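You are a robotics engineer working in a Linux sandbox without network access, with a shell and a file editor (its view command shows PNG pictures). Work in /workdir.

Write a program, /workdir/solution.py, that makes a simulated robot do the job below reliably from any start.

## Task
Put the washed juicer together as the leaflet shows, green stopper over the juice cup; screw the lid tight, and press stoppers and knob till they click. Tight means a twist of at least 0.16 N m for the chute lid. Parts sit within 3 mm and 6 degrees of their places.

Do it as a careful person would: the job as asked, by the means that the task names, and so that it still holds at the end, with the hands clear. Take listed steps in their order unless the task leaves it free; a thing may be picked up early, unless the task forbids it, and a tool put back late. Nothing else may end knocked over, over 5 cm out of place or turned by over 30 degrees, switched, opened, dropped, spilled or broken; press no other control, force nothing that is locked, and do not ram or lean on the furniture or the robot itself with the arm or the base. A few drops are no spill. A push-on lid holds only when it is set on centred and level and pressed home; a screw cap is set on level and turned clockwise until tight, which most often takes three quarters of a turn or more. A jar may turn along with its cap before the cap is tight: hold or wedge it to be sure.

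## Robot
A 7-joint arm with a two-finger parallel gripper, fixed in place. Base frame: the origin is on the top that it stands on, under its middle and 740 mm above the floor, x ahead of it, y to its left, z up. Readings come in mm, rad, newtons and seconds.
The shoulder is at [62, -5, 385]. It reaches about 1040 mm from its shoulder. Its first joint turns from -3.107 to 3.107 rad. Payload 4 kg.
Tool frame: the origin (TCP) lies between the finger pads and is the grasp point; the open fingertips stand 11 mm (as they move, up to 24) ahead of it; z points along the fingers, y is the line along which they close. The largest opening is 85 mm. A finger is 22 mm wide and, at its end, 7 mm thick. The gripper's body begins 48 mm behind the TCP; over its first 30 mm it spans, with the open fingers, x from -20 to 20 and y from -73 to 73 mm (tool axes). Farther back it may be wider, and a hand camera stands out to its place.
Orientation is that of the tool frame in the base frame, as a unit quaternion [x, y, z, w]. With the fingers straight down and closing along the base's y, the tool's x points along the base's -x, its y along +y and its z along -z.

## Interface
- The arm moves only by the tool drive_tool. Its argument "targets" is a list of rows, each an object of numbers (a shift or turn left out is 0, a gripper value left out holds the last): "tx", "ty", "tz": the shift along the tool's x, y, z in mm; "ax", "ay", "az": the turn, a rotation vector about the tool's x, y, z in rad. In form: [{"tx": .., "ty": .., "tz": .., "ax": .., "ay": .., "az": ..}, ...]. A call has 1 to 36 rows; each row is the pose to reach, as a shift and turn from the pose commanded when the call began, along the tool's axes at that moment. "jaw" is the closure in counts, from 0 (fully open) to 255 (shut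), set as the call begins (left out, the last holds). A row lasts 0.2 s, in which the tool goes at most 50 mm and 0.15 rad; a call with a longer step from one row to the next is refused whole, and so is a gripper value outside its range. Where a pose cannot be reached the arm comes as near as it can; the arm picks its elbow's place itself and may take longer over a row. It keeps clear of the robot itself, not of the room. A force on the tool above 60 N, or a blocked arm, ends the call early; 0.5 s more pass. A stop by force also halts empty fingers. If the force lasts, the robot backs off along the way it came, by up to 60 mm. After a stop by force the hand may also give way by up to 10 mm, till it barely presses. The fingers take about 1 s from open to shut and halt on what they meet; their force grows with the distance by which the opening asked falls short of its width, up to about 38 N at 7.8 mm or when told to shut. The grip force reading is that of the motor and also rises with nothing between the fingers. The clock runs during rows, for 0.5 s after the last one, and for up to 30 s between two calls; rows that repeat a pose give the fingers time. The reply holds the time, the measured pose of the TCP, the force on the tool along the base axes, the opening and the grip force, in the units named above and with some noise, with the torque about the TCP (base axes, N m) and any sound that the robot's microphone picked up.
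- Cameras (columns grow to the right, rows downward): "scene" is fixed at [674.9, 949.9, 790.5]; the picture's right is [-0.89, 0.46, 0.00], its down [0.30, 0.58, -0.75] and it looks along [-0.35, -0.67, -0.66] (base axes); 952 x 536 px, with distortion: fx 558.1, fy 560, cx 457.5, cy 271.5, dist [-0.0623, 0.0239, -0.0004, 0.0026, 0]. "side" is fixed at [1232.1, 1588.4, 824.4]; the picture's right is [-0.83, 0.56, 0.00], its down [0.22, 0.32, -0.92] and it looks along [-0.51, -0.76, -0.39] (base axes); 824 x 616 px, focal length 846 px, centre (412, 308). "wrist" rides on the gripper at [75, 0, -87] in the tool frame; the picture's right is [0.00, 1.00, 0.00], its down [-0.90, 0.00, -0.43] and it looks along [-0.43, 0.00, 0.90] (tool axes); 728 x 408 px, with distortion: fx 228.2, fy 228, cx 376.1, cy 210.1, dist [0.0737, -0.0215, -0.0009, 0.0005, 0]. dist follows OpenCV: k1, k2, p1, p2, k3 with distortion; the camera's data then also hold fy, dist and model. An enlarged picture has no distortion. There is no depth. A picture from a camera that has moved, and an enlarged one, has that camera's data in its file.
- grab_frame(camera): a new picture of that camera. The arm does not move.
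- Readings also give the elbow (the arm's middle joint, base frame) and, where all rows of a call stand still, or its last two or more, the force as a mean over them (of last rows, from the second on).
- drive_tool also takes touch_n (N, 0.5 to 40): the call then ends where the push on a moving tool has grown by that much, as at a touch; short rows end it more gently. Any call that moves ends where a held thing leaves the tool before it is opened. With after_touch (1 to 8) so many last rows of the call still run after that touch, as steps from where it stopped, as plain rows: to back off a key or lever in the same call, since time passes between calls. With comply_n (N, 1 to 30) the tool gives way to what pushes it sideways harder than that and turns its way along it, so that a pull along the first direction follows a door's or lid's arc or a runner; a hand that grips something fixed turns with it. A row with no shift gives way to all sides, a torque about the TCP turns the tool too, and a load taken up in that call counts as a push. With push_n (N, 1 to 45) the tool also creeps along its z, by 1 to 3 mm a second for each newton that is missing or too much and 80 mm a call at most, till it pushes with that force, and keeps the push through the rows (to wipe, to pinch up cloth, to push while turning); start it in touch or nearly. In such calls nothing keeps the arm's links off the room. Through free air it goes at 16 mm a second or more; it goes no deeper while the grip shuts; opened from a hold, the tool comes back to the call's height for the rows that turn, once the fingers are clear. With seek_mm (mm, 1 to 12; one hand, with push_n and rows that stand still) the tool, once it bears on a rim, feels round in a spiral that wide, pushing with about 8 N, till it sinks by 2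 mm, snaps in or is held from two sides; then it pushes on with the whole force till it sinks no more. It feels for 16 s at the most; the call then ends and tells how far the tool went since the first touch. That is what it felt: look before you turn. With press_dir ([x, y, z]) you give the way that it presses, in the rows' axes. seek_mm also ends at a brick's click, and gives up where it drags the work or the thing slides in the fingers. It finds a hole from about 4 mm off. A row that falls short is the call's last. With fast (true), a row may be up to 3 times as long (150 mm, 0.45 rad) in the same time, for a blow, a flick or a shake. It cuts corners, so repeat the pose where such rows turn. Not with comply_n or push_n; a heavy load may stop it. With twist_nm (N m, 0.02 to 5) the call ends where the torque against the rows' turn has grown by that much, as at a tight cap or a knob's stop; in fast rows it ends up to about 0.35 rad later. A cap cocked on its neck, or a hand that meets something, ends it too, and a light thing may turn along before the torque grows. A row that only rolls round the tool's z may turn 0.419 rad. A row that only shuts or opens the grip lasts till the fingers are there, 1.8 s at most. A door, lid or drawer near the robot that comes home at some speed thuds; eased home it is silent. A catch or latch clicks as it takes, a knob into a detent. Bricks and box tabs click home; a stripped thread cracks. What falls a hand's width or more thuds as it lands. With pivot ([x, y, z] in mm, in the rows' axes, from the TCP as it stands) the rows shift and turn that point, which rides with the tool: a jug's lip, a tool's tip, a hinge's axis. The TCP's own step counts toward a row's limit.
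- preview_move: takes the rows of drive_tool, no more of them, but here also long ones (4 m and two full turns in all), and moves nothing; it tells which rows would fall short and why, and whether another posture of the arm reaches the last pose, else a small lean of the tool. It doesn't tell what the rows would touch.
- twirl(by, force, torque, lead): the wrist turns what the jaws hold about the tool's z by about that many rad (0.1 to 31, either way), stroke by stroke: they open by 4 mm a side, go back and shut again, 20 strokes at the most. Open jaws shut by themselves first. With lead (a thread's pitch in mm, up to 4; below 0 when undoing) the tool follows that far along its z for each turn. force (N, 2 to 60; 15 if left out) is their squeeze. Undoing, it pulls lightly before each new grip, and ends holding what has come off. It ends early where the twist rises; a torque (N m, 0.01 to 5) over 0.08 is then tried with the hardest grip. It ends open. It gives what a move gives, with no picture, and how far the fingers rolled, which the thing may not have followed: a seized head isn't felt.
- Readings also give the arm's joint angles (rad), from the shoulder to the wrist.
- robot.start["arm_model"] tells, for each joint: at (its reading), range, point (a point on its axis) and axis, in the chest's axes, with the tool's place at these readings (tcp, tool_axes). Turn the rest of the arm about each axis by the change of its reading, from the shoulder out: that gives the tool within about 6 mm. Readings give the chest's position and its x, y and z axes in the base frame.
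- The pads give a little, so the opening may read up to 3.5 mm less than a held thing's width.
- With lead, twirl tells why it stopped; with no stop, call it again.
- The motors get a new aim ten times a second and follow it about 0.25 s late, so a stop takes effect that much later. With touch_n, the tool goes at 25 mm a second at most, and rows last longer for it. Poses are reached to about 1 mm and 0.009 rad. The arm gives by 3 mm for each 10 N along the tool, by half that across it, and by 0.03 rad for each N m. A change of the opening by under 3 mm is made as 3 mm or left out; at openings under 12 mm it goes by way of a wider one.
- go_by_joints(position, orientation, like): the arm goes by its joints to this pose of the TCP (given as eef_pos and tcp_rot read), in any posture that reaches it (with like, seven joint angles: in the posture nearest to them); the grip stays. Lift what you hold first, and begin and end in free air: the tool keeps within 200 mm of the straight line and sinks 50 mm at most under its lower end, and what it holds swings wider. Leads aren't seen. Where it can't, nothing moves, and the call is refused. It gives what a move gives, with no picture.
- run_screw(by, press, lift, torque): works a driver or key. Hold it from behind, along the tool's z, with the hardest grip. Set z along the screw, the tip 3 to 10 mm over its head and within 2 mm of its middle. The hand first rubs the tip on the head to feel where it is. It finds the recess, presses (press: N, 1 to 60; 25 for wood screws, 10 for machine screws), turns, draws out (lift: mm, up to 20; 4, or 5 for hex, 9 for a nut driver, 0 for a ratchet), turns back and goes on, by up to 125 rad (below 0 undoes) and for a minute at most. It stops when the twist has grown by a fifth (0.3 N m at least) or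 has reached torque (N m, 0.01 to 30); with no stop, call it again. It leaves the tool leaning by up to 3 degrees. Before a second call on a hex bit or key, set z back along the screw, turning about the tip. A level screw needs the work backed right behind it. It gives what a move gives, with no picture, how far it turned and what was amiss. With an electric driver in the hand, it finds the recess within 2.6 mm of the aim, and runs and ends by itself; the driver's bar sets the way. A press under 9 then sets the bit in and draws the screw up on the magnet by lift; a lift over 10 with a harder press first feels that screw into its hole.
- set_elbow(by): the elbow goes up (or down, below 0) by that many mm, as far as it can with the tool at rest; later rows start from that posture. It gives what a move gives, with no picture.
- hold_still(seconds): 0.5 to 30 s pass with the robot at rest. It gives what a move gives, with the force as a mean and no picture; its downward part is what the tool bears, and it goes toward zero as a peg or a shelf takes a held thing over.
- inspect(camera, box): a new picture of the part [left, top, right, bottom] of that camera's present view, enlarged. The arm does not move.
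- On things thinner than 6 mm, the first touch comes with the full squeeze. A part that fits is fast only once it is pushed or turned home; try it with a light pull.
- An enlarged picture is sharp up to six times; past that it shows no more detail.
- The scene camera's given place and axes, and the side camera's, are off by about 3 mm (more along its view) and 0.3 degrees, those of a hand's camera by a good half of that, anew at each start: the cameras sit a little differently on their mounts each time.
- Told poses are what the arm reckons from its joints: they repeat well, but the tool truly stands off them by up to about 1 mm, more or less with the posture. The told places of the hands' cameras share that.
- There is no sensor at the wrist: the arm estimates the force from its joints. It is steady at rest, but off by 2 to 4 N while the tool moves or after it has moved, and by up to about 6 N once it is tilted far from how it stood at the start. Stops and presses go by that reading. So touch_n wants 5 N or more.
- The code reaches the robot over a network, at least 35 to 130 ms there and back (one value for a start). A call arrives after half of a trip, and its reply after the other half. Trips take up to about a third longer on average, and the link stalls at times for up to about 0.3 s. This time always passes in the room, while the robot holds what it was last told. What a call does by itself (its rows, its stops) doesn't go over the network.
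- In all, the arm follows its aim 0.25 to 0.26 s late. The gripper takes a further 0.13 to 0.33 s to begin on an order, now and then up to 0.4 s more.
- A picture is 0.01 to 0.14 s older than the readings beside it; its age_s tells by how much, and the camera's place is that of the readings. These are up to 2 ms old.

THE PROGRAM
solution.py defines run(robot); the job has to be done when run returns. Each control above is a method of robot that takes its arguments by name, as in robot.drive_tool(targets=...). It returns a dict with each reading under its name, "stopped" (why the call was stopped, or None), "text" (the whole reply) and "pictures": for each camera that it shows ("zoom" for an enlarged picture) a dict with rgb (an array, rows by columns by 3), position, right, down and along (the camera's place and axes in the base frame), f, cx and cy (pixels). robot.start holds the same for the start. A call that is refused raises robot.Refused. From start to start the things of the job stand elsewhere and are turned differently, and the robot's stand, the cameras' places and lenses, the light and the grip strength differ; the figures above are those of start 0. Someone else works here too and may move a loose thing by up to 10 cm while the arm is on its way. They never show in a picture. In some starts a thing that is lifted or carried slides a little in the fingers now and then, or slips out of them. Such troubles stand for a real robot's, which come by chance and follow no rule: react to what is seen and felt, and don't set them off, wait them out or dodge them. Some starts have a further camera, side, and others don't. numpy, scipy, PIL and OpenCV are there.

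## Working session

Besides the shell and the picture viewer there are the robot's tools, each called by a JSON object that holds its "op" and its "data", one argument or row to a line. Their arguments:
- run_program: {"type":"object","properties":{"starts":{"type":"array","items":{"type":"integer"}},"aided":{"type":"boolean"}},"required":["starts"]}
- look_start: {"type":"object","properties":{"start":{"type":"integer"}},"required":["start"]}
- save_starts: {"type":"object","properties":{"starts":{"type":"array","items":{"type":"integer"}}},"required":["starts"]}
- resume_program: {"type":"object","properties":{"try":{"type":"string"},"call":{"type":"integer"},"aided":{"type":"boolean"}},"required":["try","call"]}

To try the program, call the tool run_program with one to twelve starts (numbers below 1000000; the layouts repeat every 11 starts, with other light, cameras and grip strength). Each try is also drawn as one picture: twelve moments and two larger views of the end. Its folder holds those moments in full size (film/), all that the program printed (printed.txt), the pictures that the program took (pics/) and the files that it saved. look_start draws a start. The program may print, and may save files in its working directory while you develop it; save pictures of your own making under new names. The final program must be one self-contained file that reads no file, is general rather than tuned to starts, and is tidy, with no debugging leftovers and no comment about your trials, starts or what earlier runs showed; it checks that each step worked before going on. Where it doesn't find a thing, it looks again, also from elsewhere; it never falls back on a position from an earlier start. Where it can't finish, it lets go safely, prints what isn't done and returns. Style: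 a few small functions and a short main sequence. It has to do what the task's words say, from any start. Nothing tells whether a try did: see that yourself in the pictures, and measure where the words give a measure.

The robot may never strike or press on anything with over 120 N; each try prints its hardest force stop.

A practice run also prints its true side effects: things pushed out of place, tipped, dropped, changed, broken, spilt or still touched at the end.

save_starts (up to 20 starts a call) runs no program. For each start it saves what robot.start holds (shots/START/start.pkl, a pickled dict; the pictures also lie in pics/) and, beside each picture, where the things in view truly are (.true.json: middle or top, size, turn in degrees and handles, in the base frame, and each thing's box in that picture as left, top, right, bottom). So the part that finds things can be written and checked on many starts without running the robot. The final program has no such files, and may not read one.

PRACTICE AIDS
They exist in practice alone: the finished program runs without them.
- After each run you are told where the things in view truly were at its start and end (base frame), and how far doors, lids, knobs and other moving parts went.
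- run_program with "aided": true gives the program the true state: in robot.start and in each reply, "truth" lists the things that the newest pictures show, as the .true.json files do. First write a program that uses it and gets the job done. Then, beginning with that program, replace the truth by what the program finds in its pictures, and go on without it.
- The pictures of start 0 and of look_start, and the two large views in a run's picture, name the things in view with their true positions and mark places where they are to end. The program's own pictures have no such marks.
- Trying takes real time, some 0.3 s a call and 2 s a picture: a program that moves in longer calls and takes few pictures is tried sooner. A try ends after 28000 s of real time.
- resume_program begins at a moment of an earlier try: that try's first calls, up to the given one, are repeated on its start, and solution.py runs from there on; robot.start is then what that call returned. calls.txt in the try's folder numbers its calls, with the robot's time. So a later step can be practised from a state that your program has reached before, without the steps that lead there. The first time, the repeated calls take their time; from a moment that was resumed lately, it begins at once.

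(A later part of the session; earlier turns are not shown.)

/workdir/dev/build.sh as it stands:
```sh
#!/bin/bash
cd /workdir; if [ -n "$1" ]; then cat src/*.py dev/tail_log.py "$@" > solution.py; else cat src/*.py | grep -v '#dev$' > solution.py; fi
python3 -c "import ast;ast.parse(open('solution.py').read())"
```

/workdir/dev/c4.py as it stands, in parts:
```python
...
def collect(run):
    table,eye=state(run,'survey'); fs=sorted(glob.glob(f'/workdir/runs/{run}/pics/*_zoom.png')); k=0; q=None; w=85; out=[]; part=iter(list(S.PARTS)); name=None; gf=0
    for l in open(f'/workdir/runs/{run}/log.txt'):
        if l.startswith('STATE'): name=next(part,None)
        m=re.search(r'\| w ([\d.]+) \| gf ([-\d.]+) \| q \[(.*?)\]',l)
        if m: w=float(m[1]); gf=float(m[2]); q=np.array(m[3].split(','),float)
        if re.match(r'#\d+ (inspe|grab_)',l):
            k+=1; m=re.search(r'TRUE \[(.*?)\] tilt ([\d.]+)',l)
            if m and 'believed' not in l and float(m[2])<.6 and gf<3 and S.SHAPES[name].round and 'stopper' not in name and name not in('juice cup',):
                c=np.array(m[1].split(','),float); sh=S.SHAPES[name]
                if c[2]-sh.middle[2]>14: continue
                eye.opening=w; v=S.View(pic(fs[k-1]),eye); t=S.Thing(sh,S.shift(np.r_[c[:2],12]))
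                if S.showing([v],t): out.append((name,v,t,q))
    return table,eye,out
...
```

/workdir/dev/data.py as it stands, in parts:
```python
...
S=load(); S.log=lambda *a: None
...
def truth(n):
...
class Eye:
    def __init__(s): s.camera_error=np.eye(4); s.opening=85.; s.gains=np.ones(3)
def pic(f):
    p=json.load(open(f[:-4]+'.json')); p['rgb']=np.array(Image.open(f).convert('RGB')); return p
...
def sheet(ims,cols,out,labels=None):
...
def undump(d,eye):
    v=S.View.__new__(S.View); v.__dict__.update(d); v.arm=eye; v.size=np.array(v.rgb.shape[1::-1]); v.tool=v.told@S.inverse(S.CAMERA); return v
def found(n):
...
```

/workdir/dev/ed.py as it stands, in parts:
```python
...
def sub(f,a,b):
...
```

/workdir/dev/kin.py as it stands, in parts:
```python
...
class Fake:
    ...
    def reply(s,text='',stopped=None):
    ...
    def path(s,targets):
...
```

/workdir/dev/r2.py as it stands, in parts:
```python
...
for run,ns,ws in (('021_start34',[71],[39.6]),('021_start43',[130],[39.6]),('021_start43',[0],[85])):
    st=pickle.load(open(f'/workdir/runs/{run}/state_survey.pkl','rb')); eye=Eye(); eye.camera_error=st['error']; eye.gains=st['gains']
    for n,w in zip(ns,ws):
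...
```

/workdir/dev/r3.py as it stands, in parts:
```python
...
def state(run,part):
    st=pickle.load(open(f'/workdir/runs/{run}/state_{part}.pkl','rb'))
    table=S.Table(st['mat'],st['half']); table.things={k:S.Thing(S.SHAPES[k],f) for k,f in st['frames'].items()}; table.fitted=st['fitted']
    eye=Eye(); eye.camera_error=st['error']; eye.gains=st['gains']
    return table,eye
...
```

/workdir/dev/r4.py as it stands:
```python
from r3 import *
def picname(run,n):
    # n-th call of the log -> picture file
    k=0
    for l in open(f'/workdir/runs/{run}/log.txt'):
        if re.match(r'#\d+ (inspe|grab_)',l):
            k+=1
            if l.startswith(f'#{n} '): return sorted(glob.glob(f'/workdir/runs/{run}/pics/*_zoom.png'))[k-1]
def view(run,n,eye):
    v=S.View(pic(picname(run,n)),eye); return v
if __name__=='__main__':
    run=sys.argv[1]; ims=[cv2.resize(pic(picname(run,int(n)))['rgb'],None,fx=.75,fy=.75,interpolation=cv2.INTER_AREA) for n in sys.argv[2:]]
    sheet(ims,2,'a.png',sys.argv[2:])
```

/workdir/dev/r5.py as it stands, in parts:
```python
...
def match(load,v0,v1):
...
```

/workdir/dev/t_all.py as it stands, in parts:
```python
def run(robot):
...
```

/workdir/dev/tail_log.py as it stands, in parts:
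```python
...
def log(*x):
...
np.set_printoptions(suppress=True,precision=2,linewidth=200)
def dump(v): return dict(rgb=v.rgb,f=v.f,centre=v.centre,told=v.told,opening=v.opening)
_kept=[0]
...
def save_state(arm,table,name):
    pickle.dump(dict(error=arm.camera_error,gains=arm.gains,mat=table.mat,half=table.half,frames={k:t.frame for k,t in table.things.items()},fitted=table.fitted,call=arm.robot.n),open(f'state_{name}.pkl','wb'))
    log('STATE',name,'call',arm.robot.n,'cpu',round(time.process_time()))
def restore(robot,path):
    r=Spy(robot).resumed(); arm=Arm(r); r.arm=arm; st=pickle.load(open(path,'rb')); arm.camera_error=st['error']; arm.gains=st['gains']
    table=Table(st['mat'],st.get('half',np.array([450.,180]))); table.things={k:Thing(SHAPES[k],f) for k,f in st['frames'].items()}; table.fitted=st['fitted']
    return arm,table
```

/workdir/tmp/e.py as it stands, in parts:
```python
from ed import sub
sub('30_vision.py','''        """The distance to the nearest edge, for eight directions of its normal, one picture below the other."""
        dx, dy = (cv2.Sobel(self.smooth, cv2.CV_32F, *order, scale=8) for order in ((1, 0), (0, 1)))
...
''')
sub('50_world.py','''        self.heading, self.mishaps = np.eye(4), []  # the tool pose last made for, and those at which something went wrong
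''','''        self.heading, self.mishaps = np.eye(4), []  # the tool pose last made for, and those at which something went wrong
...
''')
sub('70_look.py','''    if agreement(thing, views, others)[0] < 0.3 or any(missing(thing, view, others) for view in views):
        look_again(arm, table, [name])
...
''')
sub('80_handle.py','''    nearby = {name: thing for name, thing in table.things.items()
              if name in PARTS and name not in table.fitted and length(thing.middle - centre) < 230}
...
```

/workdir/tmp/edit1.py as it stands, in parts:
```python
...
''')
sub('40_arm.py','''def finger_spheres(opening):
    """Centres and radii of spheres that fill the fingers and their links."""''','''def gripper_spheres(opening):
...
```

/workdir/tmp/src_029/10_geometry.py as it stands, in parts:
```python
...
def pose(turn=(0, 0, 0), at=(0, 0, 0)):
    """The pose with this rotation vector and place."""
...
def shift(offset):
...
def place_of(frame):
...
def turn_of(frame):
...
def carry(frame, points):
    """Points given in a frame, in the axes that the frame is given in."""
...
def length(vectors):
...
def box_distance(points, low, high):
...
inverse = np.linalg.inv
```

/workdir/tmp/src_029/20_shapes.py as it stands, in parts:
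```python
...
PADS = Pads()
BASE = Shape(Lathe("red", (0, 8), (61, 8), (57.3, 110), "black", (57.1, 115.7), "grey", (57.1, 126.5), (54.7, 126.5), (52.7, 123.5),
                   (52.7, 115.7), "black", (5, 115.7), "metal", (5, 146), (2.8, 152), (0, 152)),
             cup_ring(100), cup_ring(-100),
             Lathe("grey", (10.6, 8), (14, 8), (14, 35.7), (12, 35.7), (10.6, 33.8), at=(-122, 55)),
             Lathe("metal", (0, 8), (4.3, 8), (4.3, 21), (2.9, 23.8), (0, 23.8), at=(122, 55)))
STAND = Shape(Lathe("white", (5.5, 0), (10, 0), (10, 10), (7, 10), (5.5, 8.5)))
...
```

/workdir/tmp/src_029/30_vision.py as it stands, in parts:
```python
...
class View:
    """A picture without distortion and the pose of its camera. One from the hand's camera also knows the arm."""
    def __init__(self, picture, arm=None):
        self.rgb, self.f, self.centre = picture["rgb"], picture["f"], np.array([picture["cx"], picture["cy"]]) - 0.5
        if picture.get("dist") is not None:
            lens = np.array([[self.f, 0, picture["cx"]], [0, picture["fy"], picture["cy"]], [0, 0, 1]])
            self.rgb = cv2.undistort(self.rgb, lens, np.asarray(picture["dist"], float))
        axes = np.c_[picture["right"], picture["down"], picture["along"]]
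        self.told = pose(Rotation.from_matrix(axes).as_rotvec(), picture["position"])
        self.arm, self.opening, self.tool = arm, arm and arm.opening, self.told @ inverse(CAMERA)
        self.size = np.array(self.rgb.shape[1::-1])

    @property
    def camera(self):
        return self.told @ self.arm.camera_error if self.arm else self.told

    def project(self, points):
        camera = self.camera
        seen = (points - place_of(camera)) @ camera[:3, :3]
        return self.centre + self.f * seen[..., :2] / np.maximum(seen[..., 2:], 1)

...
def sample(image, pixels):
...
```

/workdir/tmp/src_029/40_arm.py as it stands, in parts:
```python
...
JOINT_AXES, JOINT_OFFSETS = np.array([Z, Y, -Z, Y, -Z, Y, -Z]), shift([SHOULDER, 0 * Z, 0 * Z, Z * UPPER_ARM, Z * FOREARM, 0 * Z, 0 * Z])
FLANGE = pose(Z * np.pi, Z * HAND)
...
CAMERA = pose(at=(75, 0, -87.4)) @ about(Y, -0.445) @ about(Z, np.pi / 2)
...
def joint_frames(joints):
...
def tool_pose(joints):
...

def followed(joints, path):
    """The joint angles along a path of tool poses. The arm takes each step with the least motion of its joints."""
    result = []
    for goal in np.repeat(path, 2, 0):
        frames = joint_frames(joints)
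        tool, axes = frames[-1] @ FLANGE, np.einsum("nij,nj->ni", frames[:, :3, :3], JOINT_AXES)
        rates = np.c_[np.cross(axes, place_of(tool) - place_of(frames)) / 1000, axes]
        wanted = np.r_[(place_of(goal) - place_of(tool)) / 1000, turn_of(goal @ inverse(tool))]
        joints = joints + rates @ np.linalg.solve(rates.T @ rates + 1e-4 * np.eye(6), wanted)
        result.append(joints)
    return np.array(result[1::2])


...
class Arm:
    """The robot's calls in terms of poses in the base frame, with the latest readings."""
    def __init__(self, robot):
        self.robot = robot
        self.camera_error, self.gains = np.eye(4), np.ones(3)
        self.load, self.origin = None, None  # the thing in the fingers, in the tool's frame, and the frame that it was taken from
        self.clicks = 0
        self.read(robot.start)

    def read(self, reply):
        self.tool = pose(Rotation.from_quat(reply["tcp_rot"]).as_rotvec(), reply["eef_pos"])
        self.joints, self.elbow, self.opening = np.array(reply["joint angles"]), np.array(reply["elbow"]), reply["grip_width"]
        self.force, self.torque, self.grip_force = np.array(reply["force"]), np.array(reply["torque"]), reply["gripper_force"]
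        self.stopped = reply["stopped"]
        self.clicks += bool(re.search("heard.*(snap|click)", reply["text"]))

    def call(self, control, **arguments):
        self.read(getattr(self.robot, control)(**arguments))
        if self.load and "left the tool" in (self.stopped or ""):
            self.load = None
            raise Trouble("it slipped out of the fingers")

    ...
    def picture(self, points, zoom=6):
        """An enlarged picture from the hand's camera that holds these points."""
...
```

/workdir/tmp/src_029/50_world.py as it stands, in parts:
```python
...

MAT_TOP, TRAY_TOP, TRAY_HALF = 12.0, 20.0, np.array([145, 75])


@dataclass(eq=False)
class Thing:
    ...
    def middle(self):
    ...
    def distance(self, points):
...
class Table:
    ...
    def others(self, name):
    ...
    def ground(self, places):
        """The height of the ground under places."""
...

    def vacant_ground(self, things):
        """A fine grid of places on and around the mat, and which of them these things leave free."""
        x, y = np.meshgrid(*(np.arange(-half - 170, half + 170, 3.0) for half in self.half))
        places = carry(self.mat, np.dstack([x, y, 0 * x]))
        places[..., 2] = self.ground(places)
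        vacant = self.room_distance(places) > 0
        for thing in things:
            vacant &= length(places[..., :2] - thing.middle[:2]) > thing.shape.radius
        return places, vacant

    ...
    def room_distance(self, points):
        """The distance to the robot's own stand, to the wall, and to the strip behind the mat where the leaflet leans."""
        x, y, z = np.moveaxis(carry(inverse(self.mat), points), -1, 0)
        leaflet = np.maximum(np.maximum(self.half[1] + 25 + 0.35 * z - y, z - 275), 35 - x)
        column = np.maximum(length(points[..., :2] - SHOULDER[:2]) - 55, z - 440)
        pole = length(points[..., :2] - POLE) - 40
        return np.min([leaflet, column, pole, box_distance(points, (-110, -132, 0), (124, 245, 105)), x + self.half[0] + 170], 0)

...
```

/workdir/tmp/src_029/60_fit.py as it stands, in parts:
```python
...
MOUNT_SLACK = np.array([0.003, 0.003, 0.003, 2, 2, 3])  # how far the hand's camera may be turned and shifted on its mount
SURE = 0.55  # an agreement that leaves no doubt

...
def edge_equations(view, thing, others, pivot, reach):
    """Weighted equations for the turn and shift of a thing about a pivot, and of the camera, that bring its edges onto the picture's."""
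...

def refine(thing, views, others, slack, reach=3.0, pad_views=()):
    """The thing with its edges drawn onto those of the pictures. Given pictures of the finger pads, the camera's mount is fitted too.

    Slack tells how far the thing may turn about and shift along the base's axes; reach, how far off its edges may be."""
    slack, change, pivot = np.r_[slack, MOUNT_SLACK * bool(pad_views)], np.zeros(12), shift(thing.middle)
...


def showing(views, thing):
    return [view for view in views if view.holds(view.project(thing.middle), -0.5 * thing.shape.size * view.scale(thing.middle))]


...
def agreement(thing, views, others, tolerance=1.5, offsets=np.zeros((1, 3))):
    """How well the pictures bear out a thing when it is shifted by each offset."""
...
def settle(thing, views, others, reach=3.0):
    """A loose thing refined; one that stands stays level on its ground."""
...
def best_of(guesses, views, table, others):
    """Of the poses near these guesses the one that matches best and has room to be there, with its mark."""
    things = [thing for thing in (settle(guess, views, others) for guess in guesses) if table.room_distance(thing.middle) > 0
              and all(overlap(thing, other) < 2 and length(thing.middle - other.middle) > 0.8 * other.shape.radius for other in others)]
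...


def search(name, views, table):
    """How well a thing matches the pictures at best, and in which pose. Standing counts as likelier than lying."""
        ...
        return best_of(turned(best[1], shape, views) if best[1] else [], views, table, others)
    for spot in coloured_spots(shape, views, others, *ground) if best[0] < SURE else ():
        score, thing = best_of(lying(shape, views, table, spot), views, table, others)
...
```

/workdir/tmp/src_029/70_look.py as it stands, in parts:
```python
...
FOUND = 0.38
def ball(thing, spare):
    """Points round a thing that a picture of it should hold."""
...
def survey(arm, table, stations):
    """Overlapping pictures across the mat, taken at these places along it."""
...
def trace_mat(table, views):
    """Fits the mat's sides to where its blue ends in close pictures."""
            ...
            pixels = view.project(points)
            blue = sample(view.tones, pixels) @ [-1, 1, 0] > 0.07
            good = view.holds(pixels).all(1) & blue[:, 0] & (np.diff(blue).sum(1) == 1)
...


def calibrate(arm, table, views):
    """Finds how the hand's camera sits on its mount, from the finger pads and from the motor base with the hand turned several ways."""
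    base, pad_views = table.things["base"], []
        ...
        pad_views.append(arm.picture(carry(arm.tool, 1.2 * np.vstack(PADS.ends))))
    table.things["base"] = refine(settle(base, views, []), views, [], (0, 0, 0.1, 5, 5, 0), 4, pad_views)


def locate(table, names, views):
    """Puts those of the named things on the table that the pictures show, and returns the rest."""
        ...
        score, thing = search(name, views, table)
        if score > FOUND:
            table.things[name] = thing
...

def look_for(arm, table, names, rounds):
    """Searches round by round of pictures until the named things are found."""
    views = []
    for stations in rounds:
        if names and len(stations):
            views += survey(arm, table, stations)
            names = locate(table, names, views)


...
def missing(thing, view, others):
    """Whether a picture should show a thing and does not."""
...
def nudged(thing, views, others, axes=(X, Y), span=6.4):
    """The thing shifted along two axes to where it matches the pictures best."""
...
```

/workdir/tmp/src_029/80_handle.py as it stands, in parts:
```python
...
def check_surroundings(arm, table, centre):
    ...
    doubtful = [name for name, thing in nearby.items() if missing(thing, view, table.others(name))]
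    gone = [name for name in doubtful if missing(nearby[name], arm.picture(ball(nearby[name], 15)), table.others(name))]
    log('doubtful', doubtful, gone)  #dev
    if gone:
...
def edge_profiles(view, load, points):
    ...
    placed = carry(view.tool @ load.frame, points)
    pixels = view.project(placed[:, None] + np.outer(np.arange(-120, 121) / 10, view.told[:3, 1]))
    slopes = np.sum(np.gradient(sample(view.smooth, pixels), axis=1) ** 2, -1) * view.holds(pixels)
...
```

```bash
cd /workdir && cp -r src tmp/src_029b && cat > tmp/e1.py <<'E'
from ed import sub
sub('30_vision.py','''        self.arm, self.opening, self.tool = arm, arm and arm.opening, self.told @ inverse(CAMERA)
        self.size = np.array(self.rgb.shape[1::-1])

    @property
    def camera(self):
        return self.told @ self.arm.camera_error if self.arm else self.told

    def project(self, points):
        camera = self.camera
        seen = (points - place_of(camera)) @ camera[:3, :3]
''','''        self.camera, self.size = self.told, np.array(self.rgb.shape[1::-1])
        if arm:
            self.arm, self.opening, self.joints = arm, arm.opening, arm.joints
            self.correct()

    def correct(self):
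        """Corrects the poses of the hand and of its camera by what is known of the arm's errors."""
        mount = self.arm.corrected(self.told, self.joints)
        self.tool, self.camera = mount @ inverse(CAMERA), mount @ self.arm.camera_error

    def project(self, points):
        seen = (points - place_of(self.camera)) @ self.camera[:3, :3]
''')
sub('40_arm.py','''def followed(joints, path):''','''def joint_rates(joints, mount):
    """For each joint, how it turns and shifts a frame that is mounted on the tool, in that frame's axes."""
    frames = joint_frames(joints)
    frames = inverse(frames[-1] @ FLANGE @ mount) @ frames
    axes = np.einsum("nij,nj->ni", frames[:, :3, :3], JOINT_AXES)
    return np.c_[axes, np.cross(place_of(frames), axes)]


def followed(joints, path):''')
sub('40_arm.py','''        frames = joint_frames(joints)
        tool, axes = frames[-1] @ FLANGE, np.einsum("nij,nj->ni", frames[:, :3, :3], JOINT_AXES)
        rates = np.c_[np.cross(axes, place_of(tool) - place_of(frames)) / 1000, axes]
        wanted = np.r_[(place_of(goal) - place_of(tool)) / 1000, turn_of(goal @ inverse(tool))]
        joints = joints + rates @ np.linalg.solve(rates.T @ rates + 1e-4 * np.eye(6), wanted)
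''','''        rates, step = joint_rates(joints, np.eye(4)) / np.repeat([1, 1000], 3), inverse(tool_pose(joints)) @ goal
        joints = joints + rates @ np.linalg.solve(rates.T @ rates + 1e-4 * np.eye(6), np.r_[turn_of(step), place_of(step) / 1000])
''')
sub('40_arm.py','''        self.camera_error, self.gains = np.eye(4), np.ones(3)
''','''        self.camera_error, self.joint_errors, self.gains = np.eye(4), np.zeros(7), np.ones(3)
''')
sub('40_arm.py','''        self.tool = pose(Rotation.from_quat(reply["tcp_rot"]).as_rotvec(), reply["eef_pos"])
        self.joints, self.elbow, self.opening = np.array(reply["joint angles"]), np.array(reply["elbow"]), reply["grip_width"]
''','''        self.joints, self.elbow, self.opening = np.array(reply["joint angles"]), np.array(reply["elbow"]), reply["grip_width"]
        self.tool = self.corrected(pose(Rotation.from_quat(reply["tcp_rot"]).as_rotvec(), reply["eef_pos"]), self.joints)
''')
sub('40_arm.py','''    def call(self, control, **arguments):''','''    def corrected(self, told, joints):
        """Where a frame on the hand is, given where the arm reckons it to be at these joint angles."""
        return tool_pose(joints + self.joint_errors) @ inverse(tool_pose(joints)) @ told

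    def call(self, control, **arguments):''')
s=open('/workdir/src/60_fit.py').read()
a=s.index('def refine('); b=s.index('def showing(')
s=s[:a]+'''def improved(change, slack, rates, offsets):
    """A change after one more least-squares step. Its slack tells how large each of its values may well be."""
    rates = rates * slack
    return change + slack * np.linalg.solve(rates.T @ rates + np.eye(len(change)), rates.T @ offsets - change / np.add(slack, 1e-12))


def refine(thing, views, others, slack, reach=3.0):
    """The thing with its edges drawn onto those of the pictures.

    Slack tells how far the thing may turn about and shift along the base's axes; reach, how far off its edges may be."""
    change, pivot, views = np.zeros(6), shift(thing.middle), showing(views, thing) or views[:1]
    first = inverse(pivot) @ thing.frame
    for step in np.geomspace(reach, 0.5, 9):
        equations = np.vstack([edge_equations(view, thing, others, thing.frame @ inverse(first), step) for view in views])
        change = improved(change, slack, equations[:, :6], equations[:, 12])
        thing = Thing(thing.shape, pivot @ pose(change[:3], change[3:]) @ first)
    return thing


def fit_errors(arm, base, views, pad_views):
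    """Fits the camera's seat on its mount and the joints' zeros to pictures of the motor base and of the pads. Returns the base."""
    change, first, slack = np.zeros(19), base.frame, np.r_[0, 0, 0.1, 5, 5, 0, MOUNT_SLACK, np.full(7, JOINT_SLACK)]
    for step in np.geomspace(6, 0.5, 14):
        rows = [(edge_equations(view, base, [], base.frame, step), joint_rates(view.joints, CAMERA)) for view in showing(views, base)]
        rows += [(edge_equations(view, Thing(PADS, view.tool), [], first, step) * (np.arange(13) >= 6), np.zeros((7, 6))) for view in pad_views]
        equations = np.vstack([np.c_[each[:, :12], each[:, 6:12] @ rates.T, each[:, 12]] for each, rates in rows])
        change = improved(change, slack, equations[:, :19], equations[:, 19])
        base = Thing(BASE, first @ pose(change[:3], change[3:6]))
        arm.camera_error, arm.joint_errors = pose(change[6:9], change[9:12]), change[12:]
        slack[12:] = JOINT_SLACK if step > 2 else np.clip(np.std(arm.joint_errors), 0.0005, JOINT_SLACK)
        for view in views + pad_views:
            view.correct()
    return base


'''+s[b:]
s=s.replace('''SURE = 0.55''','''JOINT_SLACK = 0.006  # and how far a joint's zero may be off at the worst
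SURE = 0.55''')
open('/workdir/src/60_fit.py','w').write(s)
sub('70_look.py','refine(settle(base, views, []), views, [], (0, 0, 0.1, 5, 5, 0), 4, pad_views)','fit_errors(arm, settle(base, views, []), views, pad_views)')
sub('70_look.py',"""Finds how the hand's camera sits on its mount, from the finger pads and from the motor base with the hand turned several ways.""","""Finds the errors of the arm and of its camera from the finger pads, and from the motor base with the hand turned several ways.""")
sub('80_handle.py','view.told[:3, 1]','view.camera[:3, 1]')
sub('80_handle.py','''    gone = [name for name in doubtful if missing(nearby[name], arm.picture(ball(nearby[name], 15)), table.others(name))]
''','''    closer = {name: (arm.picture(ball(nearby[name], 15)), table.others(name)) for name in doubtful}
    gone = [name for name, (view, others) in closer.items() if missing(nudged(nearby[name], [view], others, span=4), view, others)]
''')
sub('dev/data.py','''s.gains=np.ones(3)
''','''s.gains=np.ones(3); s.joints=np.zeros(7); s.joint_errors=np.zeros(7)
    corrected=S.Arm.corrected
''')
sub('dev/data.py','''v.tool=v.told@S.inverse(S.CAMERA); return v''','''v.joints=d.get('joints',np.zeros(7)); v.correct(); return v''')
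sub('dev/r3.py','''eye.gains=st['gains']''','''eye.gains=st['gains']; eye.joint_errors=st.get('joint_errors',np.zeros(7))''')
sub('dev/tail_log.py','told=v.told,','told=v.told,joints=v.joints,')
sub('dev/tail_log.py','pickle.dump(dict(error=arm.camera_error,','pickle.dump(dict(error=arm.camera_error,joint_errors=arm.joint_errors,')
sub('dev/tail_log.py',"arm.gains=st['gains']","arm.gains=st['gains']; arm.joint_errors=st.get('joint_errors',np.zeros(7))")
sub('dev/r4.py','''    v=S.View(pic(picname(run,n)),eye); return v''','''    q=eye.joints
    for l in open(f'/workdir/runs/{run}/log.txt'):
        m=re.search(r'\\| q \\[(.*?)\\]',l)
        if m: eye.joints=np.array(m[1].split(','),float)
        if l.startswith(f'#{n} '): break
    return S.View(pic(picname(run,n)),eye)
def first_views(run,eye,count=18):
    fs=sorted(glob.glob(f'/workdir/runs/{run}/pics/*_zoom.png')); out=[]
    for l in open(f'/workdir/runs/{run}/log.txt'):
        m=re.search(r'\\| q \\[(.*?)\\]',l)
        if m: eye.joints=np.array(m[1].split(','),float)
        if re.match(r'#\\d+ (inspe|grab_)',l):
            out.append(S.View(pic(fs[len(out)]),eye))
            if len(out)==count: return out''')
sub('dev/c4.py','eye.opening=w;','eye.opening=w; eye.joints=q;')
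E
PYTHONPATH=dev python3 tmp/e1.py && cat dev/t_all.py && cat > dev/c6.py <<'E'
from c4 import *
from multiprocessing import Pool
def judge(obs):
    for _,v,_,_ in obs: v.correct()
    P=np.array([S.place_of(t.frame)[:2] for _,v,t,_ in obs]); res=np.zeros_like(P)
    for i in range(2):
        res=np.array([S.place_of(S.refine(S.Thing(t.shape,S.shift((*r,0))@t.frame),[v],[],(0,0,0,9,9,0),5).frame)[:2] for (n,v,t,q),r in zip(obs,res)])-P
        A=np.zeros((len(P),2,3)); A[:,0,0]=A[:,1,1]=1; A[:,0,2]=-P[:,1]; A[:,1,2]=P[:,0]; A=A.reshape(-1,3); fitv=(A@np.linalg.lstsq(A,res.ravel(),rcond=None)[0]).reshape(-1,2); r=S.length(res-fitv); res=fitv
    return f'{np.median(r):.2f}/{np.percentile(r,90):.2f}'
def one(run):
    cv2.setNumThreads(1); table,eye,obs=collect(run); out=[run[4:],judge(obs)]; eye.opening=85.; eye.camera_error=np.eye(4); eye.joint_errors=np.zeros(7)
    vs=first_views(run,eye); views,pads=vs[:10]+vs[10::2],vs[11::2]
    b=S.fit_errors(eye,S.settle(table.things['base'],views,[]),views,pads)
    return ' '.join(out+[judge(obs)])+f' {(eye.joint_errors*1000).round(1)} {S.agreement(b,vs[10::2],[],.7)}'
if __name__=='__main__':
    with Pool(2) as p:
        for o in p.imap(one,sys.argv[1:]): print(o,flush=True)
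E
export OMP_NUM_THREADS=1 OPENBLAS_NUM_THREADS=1; cd dev; time timeout 560 python3 c6.py $(cd ../runs; ls -d 029_start* 028_start* | grep -v -e 102 -e 104)
```

```text
def run(robot):
    r=Spy(robot); arm=Arm(r); r.arm=arm; to_do=list(PARTS)
    try:
        table=look_over_table(arm)
        log('cam',place_of(arm.camera_error),turn_of(arm.camera_error)*1e3,arm.gains,'mat',table.half,place_of(inverse(table.things['base'].frame)@table.mat))
        for k,t in table.things.items(): log('found',k,t.middle,axis_of(t.frame))
        save_state(arm,table,'survey')
        while to_do:
            log('=====',to_do[0]); fit_part(arm,table,to_do[0]); save_state(arm,table,to_do.pop(0))
        print('done')
    except Trouble as t: print('STOPPED',t,to_do)
    arm.stand_clear()multiprocessing.pool.RemoteTraceback: 
"""
Traceback (most recent call last):
  File "/workdir/dev/c6.py", line 11, in one
    cv2.setNumThreads(1); table,eye,obs=collect(run); out=[run[4:],judge(obs)]; eye.opening=85.; eye.camera_error=np.eye(4); eye.joint_errors=np.zeros(7)
                                                                   ~~~~~^^^^^
  File "/workdir/dev/c6.py", line 8, in judge
    A=np.zeros((len(P),2,3)); A[:,0,0]=A[:,1,1]=1; A[:,0,2]=-P[:,1]; A[:,1,2]=P[:,0]; A=A.reshape(-1,3); fitv=(A@np.linalg.lstsq(A,res.ravel(),rcond=None)[0]).reshape(-1,2); r=S.length(res-fitv); res=fitv
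                                                             ~^^^^^
IndexError: too many indices for array: array is 1-dimensional, but 2 were indexed
"""

The above exception was the direct cause of the following exception:

Traceback (most recent call last):
  File "/workdir/dev/c6.py", line 17, in <module>
    for o in p.imap(one,sys.argv[1:]): print(o,flush=True)
             ~~~~~~^^^^^^^^^^^^^^^^^^
IndexError: too many indices for array: array is 1-dimensional, but 2 were indexed

real	0m0.900s
user	0m0.720s
sys	0m0.133s
```

```bash
cd /workdir; export OMP_NUM_THREADS=1 OPENBLAS_NUM_THREADS=1; cd dev; R=$(cd ../runs; for r in 029_start* 028_start*; do [ -f $r/state_auger.pkl ] && echo $r; done); echo $R; time timeout 570 python3 c6.py $R
```

```text
029_start100 029_start101 029_start103 029_start105 029_start106 029_start107 029_start108 029_start109 029_start99 028_start89 028_start90 028_start91 028_start92 028_start93 028_start94 028_start95 028_start96 028_start97 028_start98
start100 0.33/0.49 0.38/0.65 [-0.  -0.2 -0.1 -0.1 -0.2 -0.4 -0. ] [0.58]
start101 0.36/0.85 0.39/0.78 [ 0.   0.1  0.1 -0.1 -0.1 -0.2 -0. ] [0.6]
start103 0.48/0.91 0.46/0.88 [ 0.   0.1  0.   0.  -0.4 -0.  -0.1] [0.56]
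start105 1.75/3.44 0.77/1.23 [-0.2  4.5 -8.3 -4.2 -0.5  4.7  1.2] [0.58]
start106 0.42/0.78 0.42/0.72 [ 0.   0.3 -0.1  0.1 -0.2 -0.  -0.1] [0.57]multiprocessing.pool.RemoteTraceback: 
"""
Traceback (most recent call last):
  File "/workdir/dev/c6.py", line 11, in one
    cv2.setNumThreads(1); table,eye,obs=collect(run); out=[run[4:],judge(obs)]; eye.opening=85.; eye.camera_error=np.eye(4); eye.joint_errors=np.zeros(7)
                                        ~~~~~~~^^^^^
  File "/workdir/dev/c4.py", line 11, in collect
    if m and 'believed' not in l and float(m[2])<.6 and gf<3 and S.SHAPES[name].round and 'stopper' not in name and name not in('juice cup',):
                                                                 ~~~~~~~~^^^^^^
KeyError: None
"""

The above exception was the direct cause of the following exception:

Traceback (most recent call last):
  File "/workdir/dev/c6.py", line 17, in <module>
    for o in p.imap(one,sys.argv[1:]): print(o,flush=True)
             ~~~~~~^^^^^^^^^^^^^^^^^^
KeyError: None

real	0m31.305s
user	0m59.771s
sys	0m1.348s
```

```bash
cd /workdir; export OMP_NUM_THREADS=1 OPENBLAS_NUM_THREADS=1; cd dev; sed -i "s/if m and 'believed' not in l/if m and name and 'believed' not in l/" c4.py; R=$(cd ../runs; for r in 029_start10[789] 029_start99 028_start*; do [ -f $r/state_auger.pkl ] && echo $r; done); time timeout 570 python3 c6.py $R 2>&1 | tail -20
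```

```text
start107 0.54/1.45 0.54/1.44 [ 0.   0.1 -0.1 -0.1 -0.3 -0.4 -0.1] [0.58]
start108 0.26/0.56 0.28/0.61 [-0.  -0.   0.1  0.   0.2 -0.1 -0. ] [0.59]
start109 0.64/0.95 0.62/0.97 [-0.  -0.1  0.1 -0.1  0.4 -0.2 -0.1] [0.6]
start99 0.23/0.49 0.29/0.49 [ 0.  -0.  -0.  -0.1 -0.2 -0.4  0.1] [0.6]
start89 0.42/0.76 0.46/0.79 [-0.  -0.   0.   0.   0.3 -0.4 -0.1] [0.56]
start90 0.27/0.50 0.30/0.60 [-0.   0.   0.2 -0.1 -0.2 -0.3 -0.1] [0.59]
start91 0.39/0.66 0.42/0.67 [-0.  -0.1 -0.1 -0.1 -0.3 -0.1 -0. ] [0.59]
start92 0.62/0.99 0.69/1.19 [-0.   0.  -0.  -0.1 -0.3 -0.4 -0. ] [0.56]
start93 0.37/0.71 0.39/0.70 [-0.   0.1 -0.   0.1 -0.  -0.1 -0. ] [0.55]
start94 0.65/1.15 0.65/0.94 [ 0.   0.4  0.1 -0.1 -0.2 -0.3 -0. ] [0.57]
start95 0.36/0.78 0.39/0.69 [-0.  -0.3  0.1  0.   0.1 -0.1  0.1] [0.57]
start96 0.43/2.30 0.44/2.37 [-0.  -0.1 -0.2  0.   0.  -0.2 -0. ] [0.58]
start97 0.32/0.84 0.36/0.85 [ 0.   0.1  0.  -0.  -0.  -0.3  0. ] [0.59]
start98 0.46/0.89 0.48/0.89 [ 0.   0.1 -0.2  0.  -0.3 -0.1 -0.1] [0.58]
real	1m19.127s
user	2m31.439s
sys	0m2.406s
```

```bash
cd /workdir; grep -vE "^#" runs/029_start102/log.txt | cut -c1-160 | head -70; cat runs/029_start102/printed.txt | head -30
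```

```text
cam [-0.52 -0.5   0.04] [0.06 2.67 0.52] [0.56 0.6  0.65] mat [450.21 190.33] [ -1.03 -61.2  -12.  ]
found base [353.22 247.06  88.  ] [0. 0. 1.]
found hopper [288.76 622.32  32.  ] [0. 0. 1.]
found lid [258.48 497.5   68.  ] [0. 0. 1.]
found drum [293.13 -53.24  39.5 ] [0. 0. 1.]
found strainer [543.08 -32.44  51.5 ] [0. 0. 1.]
found pulp cup [ 528.78 -193.3    54.5 ] [0. 0. 1.]
found pusher [397.7  633.22  59.  ] [0. 0. 1.]
found auger [504.86 565.61  48.  ] [0. 0. 1.]
found wiper [428.02 -52.92  45.  ] [0. 0. 1.]
found sieve [513.98 715.34  20.73] [0.   0.36 0.93]
found brush [493.42 642.27  60.  ] [0. 0. 1.]
found green stopper [590.75  53.81  11.12] [ 0.81  0.47 -0.34]
found yellow stopper [483.67 370.68  20.82] [ 0.43 -0.9   0.  ]
found juice cup [ 639.66 -223.31   52.21] [-0.96 -0.02 -0.29]
found stand [157.07 247.7    9.93] [-0.16  0.98 -0.08]
found knob [447.11  43.22  21.45] [0. 0. 1.]
found seal [481.35 249.99  22.  ] [0. 0. 1.]
found other stand [ 727.5  -191.91   11.2 ] [-0.04  0.91 -0.42]
STATE survey call 61 cpu 276
===== knob
study knob [0.64] [448.73  42.81  20.58] [0.01 0.   1.  ]
plan knob 10 5.8
doubtful [] []
before knob 0.61 0.61 [0. 0. 0.] [448.73  42.81  21.58] [0.01 0.   1.  ]
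held knob correction [ 0.29 -0.38  0.07]
aim base [-0.3   0.06  0.01]
kept load_01
slid? 1.3 0.42
down off [ 0.65 -0.22 -0.44]
study knob [0.61] [298.06 369.76  31.45] [ 0.01 -0.01  1.  ]
measured knob [0.57 0.57 0.57 0.35] [0.69 0.17 0.98] [ 0.02 -0.08  0.  ] tilt 0.1
aim knob [-0.36  0.07  0.04]
pressed knob 1 [ 0.4 -4.2 22.5] [0.05 0.19 0.45]
STATE knob call 103 cpu 288
===== brush
study brush [0.57] [493.4 642.2  60. ] [0. 0. 1.]
plan brush 10 4.7
doubtful [] []
before brush 0.52 0.52 [ 0. -1.  0.] [493.4 642.2  60. ] [0. 0. 1.]
held brush correction [-0.12 -0.49  0.03]
aim base [-0.1  -0.11  0.03]
kept load_02
slid? 0.0 2.3
down off [-0.58  0.39  0.22]
study brush [0.67] [298.46 124.89  68.  ] [ 0. -0.  1.]
measured brush [0.53 0.53 0.48 0.65] [-0.4  -0.31 -2.45] [-0.05  0.17  0.  ] tilt 0.2
STATE brush call 129 cpu 299
===== juice cup
study juice cup [0.23] [ 663.02 -204.67   50.5 ] [ 1.    0.02 -0.06]
TROUBLE juice cup: it is not where I last saw it
study juice cup [0.28] [142.01 272.59  41.18] [-0.87 -0.03  0.49]
TROUBLE juice cup: it is not where I last saw it
study juice cup [0.3] [619.09 315.54  40.26] [ 0.01 -1.   -0.05]
TROUBLE juice cup: it is not where I last saw it
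study juice cup [0.21] [ 668.33 -208.62   26.93] [0.99 0.02 0.12]
TROUBLE juice cup: it is not where I last saw it
route -28.7
TROUBLE juice cup: the arm has no free way there
study juice cup [0.28] [ 268.15 -173.44   27.71] [-0.99  0.03  0.15]
TROUBLE juice cup: it is not where I last saw it
study juice cup [0.26] [711.11  67.17  41.4 ] [-0.95  0.17 -0.25]
TROUBLE juice cup: it is not where I last saw it
study juice cup [0.26] [647.61 612.16  60.61] [-0.   -0.74 -0.67]
TROUBLE juice cup: it is not where I last saw it
study juice cup [0.31] [619.26 637.2   40.75] [0.01 1.   0.08]
TROUBLE juice cup: it is not where I last saw it
study juice cup [0.42] [126.05 283.3   47.85] [-0.23  0.89 -0.41]
plan juice cup 10 inf
plan juice cup 2 8.6
juice cup: it is not where I last saw it
juice cup: it is not where I last saw it
juice cup: it is not where I last saw it
juice cup: it is not where I last saw it
juice cup: the arm has no free way there
juice cup: it is not where I last saw it
juice cup: it is not where I last saw it
juice cup: it is not where I last saw it
juice cup: it is not where I last saw it
juice cup: the juice cup had moved
juice cup: it is not where I last saw it
juice cup: it is not where I last saw it
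STOPPED the juice cup does not go into its place ['juice cup', 'pulp cup', 'sieve', 'drum', 'yellow stopper', 'green stopper', 'seal', 'wiper', 'strainer', 'auger', 'lid', 'hopper', 'pusher']
```

```bash
cd /workdir/dev; grep -h "^cam" ../runs/02[89]*/log.txt | sed 's/.*mat//' | tr '\n' ' '; cat > v15.py <<'E'
from r4 import *
ims=[]
for run in ('029_start102','029_start104','029_start106','029_start99'):
    table,eye=state(run,'survey'); n=int(run.split('start')[1])%11
    base=table.things['base'].frame; mat=base@S.shift((0,-50,-12))
    f=glob.glob(f'/workdir/shots/{n}/pics/*scene.png')[0]; v=S.View(pic(f))
    x,y=np.meshgrid(np.arange(-800,800,2.),np.arange(-400,400,2.)); im=S.sample(v.rgb,v.project(S.carry(mat,np.dstack([x,y,0*x])))).copy()
    for k in range(-700,800,100): cv2.line(im,(400+k//2,0),(400+k//2,399),(255,0,0),1)
    for k in range(-300,400,100): cv2.line(im,(0,200+k//2),(799,200+k//2),(255,0,0),1)
    ims.append(im)
sheet(ims,2,'a.png')
E
python3 v15.py
```

```text
 [448.72 178.88] [ -0.1  -49.91 -12.  ]  [449.52 178.89] [ -0.68 -49.75 -12.  ]  [449.46 179.  ] [ -0.81 -49.85 -12.  ]  [449.63 179.2 ] [ -0.77 -49.79 -12.  ]  [449.59 179.22] [ -1.12 -49.56 -12.  ]  [450.26 179.23] [ -0.89 -49.83 -12.  ]  [449.59 179.48] [ -0.36 -49.73 -12.  ]  [449.67 179.21] [ -0.64 -49.91 -12.  ]  [449.25 179.08] [ -0.41 -49.66 -12.  ]  [454.58 179.18] [ -5.94 -50.28 -12.  ]  [450.   179.15] [ -1.07 -49.9  -12.  ]  [449.31 179.15] [ -0.79 -49.98 -12.  ]  [449.15 179.16] [ -0.37 -50.41 -12.  ]  [450.21 190.33] [ -1.03 -61.2  -12.  ]  [449.63 179.22] [ -0.35 -50.21 -12.  ]  [449.51 179.13] [ -0.11 -49.93 -12.  ]  [450.94 179.01] [ -0.71 -50.91 -12.  ]  [450.04 179.05] [ -1.04 -50.32 -12.  ]  [449.79 179.32] [ -0.32 -49.89 -12.  ]  [450.  178.9] [ -0.54 -50.03 -12.  ]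  [449.46 179.07] [ -0.57 -49.96 -12.  ]  [449.4 178.8] [ -0.59 -49.63 -12.  ] 
```

View /workdir/pics/a.png

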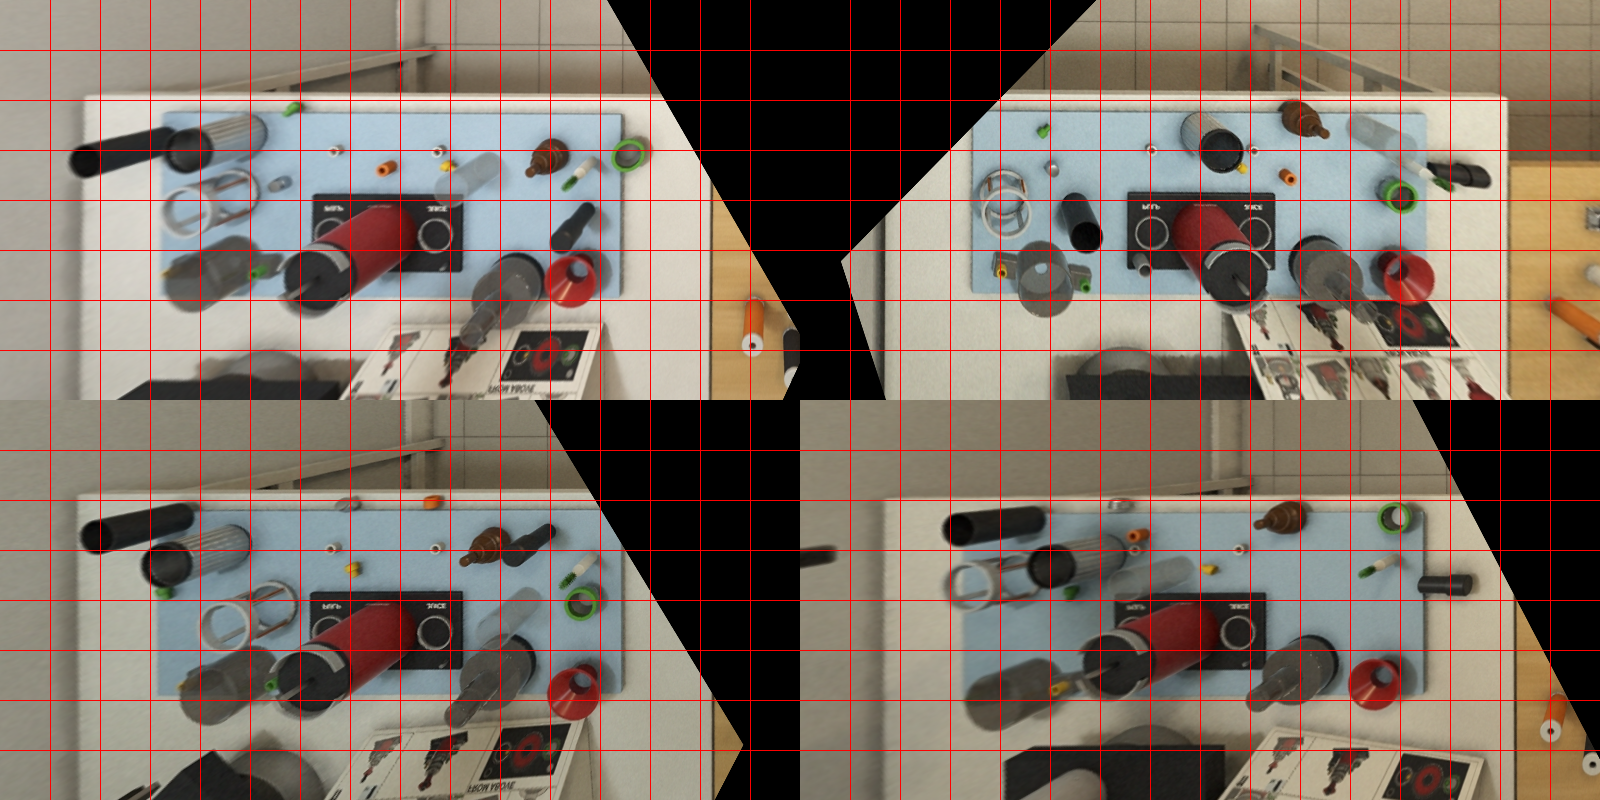

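```bash
cd /workdir && cat > tmp/e2.py <<'E'
from ed import sub
sub('50_world.py','''    def vacant_ground(self, things):
        """A fine grid of places on and around the mat, and which of them these things leave free."""
        x, y = np.meshgrid(*(np.arange(-half - 170, half + 170, 3.0) for half in self.half))
        places = carry(self.mat, np.dstack([x, y, 0 * x]))
        places[..., 2] = self.ground(places)
        vacant = self.room_distance(places) > 0
''','''    def has_room(self, places):
        """Whether things can be at these places: over the table's top, and outside the robot's stand and the leaflet."""
        x, y, _ = np.moveaxis(carry(inverse(self.mat), places), -1, 0)
        return (abs(x) < self.half[0] + END_STRIP) & (y > -self.half[1] - FAR_STRIP) & (self.room_distance(places) > 0)

    def vacant_ground(self, things):
        """A fine grid of places on and around the mat, and which of them these things leave free."""
        x, y = np.meshgrid(*(np.arange(-half - END_STRIP, half + END_STRIP, 3.0) for half in self.half))
        places = carry(self.mat, np.dstack([x, y, 0 * x]))
        places[..., 2] = self.ground(places)
        vacant = self.has_room(places)
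''')
sub('50_world.py','x + self.half[0] + 170]','x + self.half[0] + END_STRIP]')
sub('50_world.py','''np.array([145, 75])
''','''np.array([145, 75])
END_STRIP, FAR_STRIP = 170, 32  # how far the table's top reaches past the mat's ends and past its far side
''')
sub('60_fit.py','if table.room_distance(thing.middle) > 0','if table.has_room(thing.middle)')
sub('70_look.py','blue = sample(view.tones, pixels) @ [-1, 1, 0] > 0.07','blue = (sample(view.tones, pixels) @ [-1, 1, 0] > 0.07) & (sample(view.rgb, pixels).min(-1) < 250)')
sub('70_look.py','def locate(table, names, views):','def locate(table, names, views, least=FOUND):')
sub('70_look.py','if score > FOUND:','if score > least:')
sub('70_look.py','''    """Searches round by round of pictures until the named things are found."""
    views = []
    for stations in rounds:
        if names and len(stations):
            views += survey(arm, table, stations)
            names = locate(table, names, views)
''','''    """Searches round by round of pictures until the named things are found. A fair match counts once the whole table is seen."""
    views = []
    for stations in rounds:
        if names and len(stations):
            views += survey(arm, table, stations)
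            names = locate(table, names, views, FOUND if len(views) > 10 else SURE)
''')
E
PYTHONPATH=dev python3 tmp/e2.py; cat > dev/s12.py <<'E'
from r4 import *
from multiprocessing import Pool
import time
def one(run):
    cv2.setNumThreads(1); t0=time.process_time()
    table,eye=state(run,'survey'); old=dict(table.things); table.things={'base':old['base']}
    vs=first_views(run,eye); vs=vs[:10]; out=[]
    if abs(table.half[1]-179)>3: table.mat=table.mat@S.shift((0,table.half[1]-179,0)); table.half=np.array([450,179.])
    S.trace_mat(table,vs); out.append(str(table.half))
    for n in list(S.SHAPES)[1:]:
        sc,t=S.search(n,vs,table)
        if sc>S.FOUND: table.things[n]=t
        d=S.length(t.middle-old[n].middle) if t and n in old else -1
        if sc<.5 or abs(d)>2: out.append(f'{n} {sc:.2f} d{d:.0f} {t.middle.round() if t else ""}')
    return f'{run} {out} {time.process_time()-t0:.0f}s'
if __name__=='__main__':
    with Pool(2) as p:
        for o in p.imap(one,sys.argv[1:]): print(o,flush=True)
E
export OMP_NUM_THREADS=1 OPENBLAS_NUM_THREADS=1; cd dev; timeout 500 python3 s12.py 029_start102 029_start106; python3 -c "
from data import *
for k,t in truth(102).items(): print(k,t['centre'],t['tilt'])"
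```

```text
029_start102 ['[450.13 178.2 ]', 'wiper 0.41 d0 [428. -53.  45.]', 'brush 0.48 d0 [493. 642.  60.]', 'seal 0.34 d0 [481. 250.  22.]', 'yellow stopper 0.45 d0 [484. 371.  21.]', 'juice cup 0.45 d682 [480. 439.  54.]', 'stand 0.46 d0 [157. 248.  10.]', 'other stand 0.38 d580 [513. 347.  17.]'] 134s
029_start106 ['[450.05 179.05]', 'brush 0.49 d0 [803. 106.  60.]'] 59s
juice cup [481.0, 438.0, 55.0] 0
pulp cup [528.0, -193.0, 55.0] 0
sieve [512.0, 715.0, 21.0] 21
drum [292.0, -53.0, 40.0] 0
seal [480.0, 250.0, 22.0] 0
wiper [427.0, -53.0, 45.0] 0
strainer [542.0, -32.0, 52.0] 0
auger [504.0, 565.0, 48.0] 0
hopper [287.0, 622.0, 32.0] 0
pusher [396.0, 633.0, 59.0] 0
brush [492.0, 642.0, 61.0] 0
green stopper [590.0, 54.0, 13.0] 118
yellow stopper [482.0, 371.0, 21.0] 90
lid [257.0, 497.0, 68.0] 0
knob [448.0, 43.0, 22.0] 0
base [352.0, 247.0, 88.0] 0
```

```bash
cd /workdir && cat > tmp/e3.py <<'E'
from ed import sub
sub('60_fit.py','if best[0] < SURE else ():','if best[0] < SURE and shape is not STAND else ():')
sub('70_look.py','FOUND if len(views) > 10 else SURE)','FOUND - 0.03 * len(table.mishaps[:4]) if len(views) > 10 else SURE)')
sub('70_look.py','''    """Searches round by round of pictures until the named things are found. A fair match counts once the whole table is seen."""''',
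'''    """Searches round by round of pictures until the named things are found.

    A fair match counts once the whole table is seen, and after mishaps a poor one too: a close look will test it."""''')
E
PYTHONPATH=dev python3 tmp/e3.py; cat > dev/m1.py <<'E'
from r4 import *
for run in sorted(glob.glob('/workdir/runs/02[2-9]_start*')):
    run=os.path.basename(run); name=None; last=None; held=False
    if not os.path.exists(f'/workdir/runs/{run}/state_survey.pkl'): continue
    for l in open(f'/workdir/runs/{run}/log.txt'):
        if l.startswith('====='): name=l[6:].strip(); last=None; held=False
        if l.startswith('held'): held=True
        m=re.search(r'TRUE \[(.*?)\] tilt ([\d.]+) yaw ([-\d.]+)',l)
        if m and not held:
            c=np.array(m[1].split(','),float)
            if last is not None and S.length(c-last[0])>15:
                table,_=state(run,'survey'); names=list(S.PARTS); done=names[:names.index(name)]
                o={k:t.distance(c[None])[0] for k,t in table.things.items() if k!=name and k not in done}; k=min(o,key=o.get); loc=S.carry(S.inverse(table.things['base'].frame),c)
                print(run,name,'moved',S.length(c-last[0]).round(),'tilt',last[1],m[2],'dyaw',float(m[3])-last[2],'z',c[2],'mat xy',(loc[:2]+[0,50]).round(),'nearest',k,o[k].round(),'tray',S.box_distance(loc[:2],-S.TRAY_HALF,S.TRAY_HALF).round())
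            last=c,m[2],float(m[3])
E
cd dev; python3 m1.py
```

```text
022_start53 drum moved 56.0 tilt 0 0 dyaw -2.0 z 40.0 mat xy [-360.   85.] nearest base 80.0 tray 215.0
023_start58 wiper moved 80.0 tilt 0 0 dyaw 1.0 z 45.0 mat xy [-341.   44.] nearest hopper 80.0 tray 196.0
023_start59 knob moved 33.0 tilt 0 0 dyaw -3.0 z 22.0 mat xy [   1. -130.] nearest base 80.0 tray 105.0
023_start59 knob moved 38.0 tilt 0 3 dyaw -3.0 z 22.0 mat xy [  4. -92.] nearest base 80.0 tray 67.0
023_start63 juice cup moved 62.0 tilt 0 0 dyaw 0.0 z 55.0 mat xy [-32. -80.] nearest stand 72.0 tray 55.0
026_start75 knob moved 43.0 tilt 0 2 dyaw -1.0 z 22.0 mat xy [322. -22.] nearest sieve 53.0 tray 177.0
026_start75 knob moved 39.0 tilt 2 1 dyaw 5.0 z 22.0 mat xy [347. -53.] nearest sieve 47.0 tray 204.0
027_start63 juice cup moved 65.0 tilt 0 0 dyaw 0.0 z 55.0 mat xy [-32. -75.] nearest base 68.0 tray 50.0
027_start66 pulp cup moved 88.0 tilt 0 0 dyaw -1.0 z 55.0 mat xy [-243. -112.] nearest strainer 40.0 tray 132.0
027_start74 wiper moved 69.0 tilt 0 0 dyaw -2.0 z 45.0 mat xy [-247.   58.] nearest hopper 80.0 tray 102.0
027_start81 drum moved 64.0 tilt 0 0 dyaw 2.0 z 40.0 mat xy [-291.   92.] nearest base 80.0 tray 146.0
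027_start81 drum moved 16.0 tilt 0 0 dyaw 0.0 z 40.0 mat xy [-276.   85.] nearest base 80.0 tray 131.0
028_start89 green stopper moved 52.0 tilt 90 74 dyaw -49.0 z 20.0 mat xy [   5. -100.] nearest seal 42.0 tray 75.0
029_start104 yellow stopper moved 79.0 tilt 90 90 dyaw 312.0 z 21.0 mat xy [  3. -40.] nearest base 29.0 tray 15.0
029_start105 yellow stopper moved 62.0 tilt 90 86 dyaw -9.0 z 21.0 mat xy [  65. -103.] nearest other stand 26.0 tray 78.0
029_start105 yellow stopper moved 49.0 tilt 86 76 dyaw -129.0 z 21.0 mat xy [ 37. -64.] nearest auger 18.0 tray 39.0
029_start105 yellow stopper moved 42.0 tilt 76 90 dyaw 22.0 z 21.0 mat xy [  56. -101.] nearest auger 31.0 tray 76.0
029_start109 drum moved 44.0 tilt 0 0 dyaw 0.0 z 40.0 mat xy [-342.  121.] nearest base 80.0 tray 197.0
```

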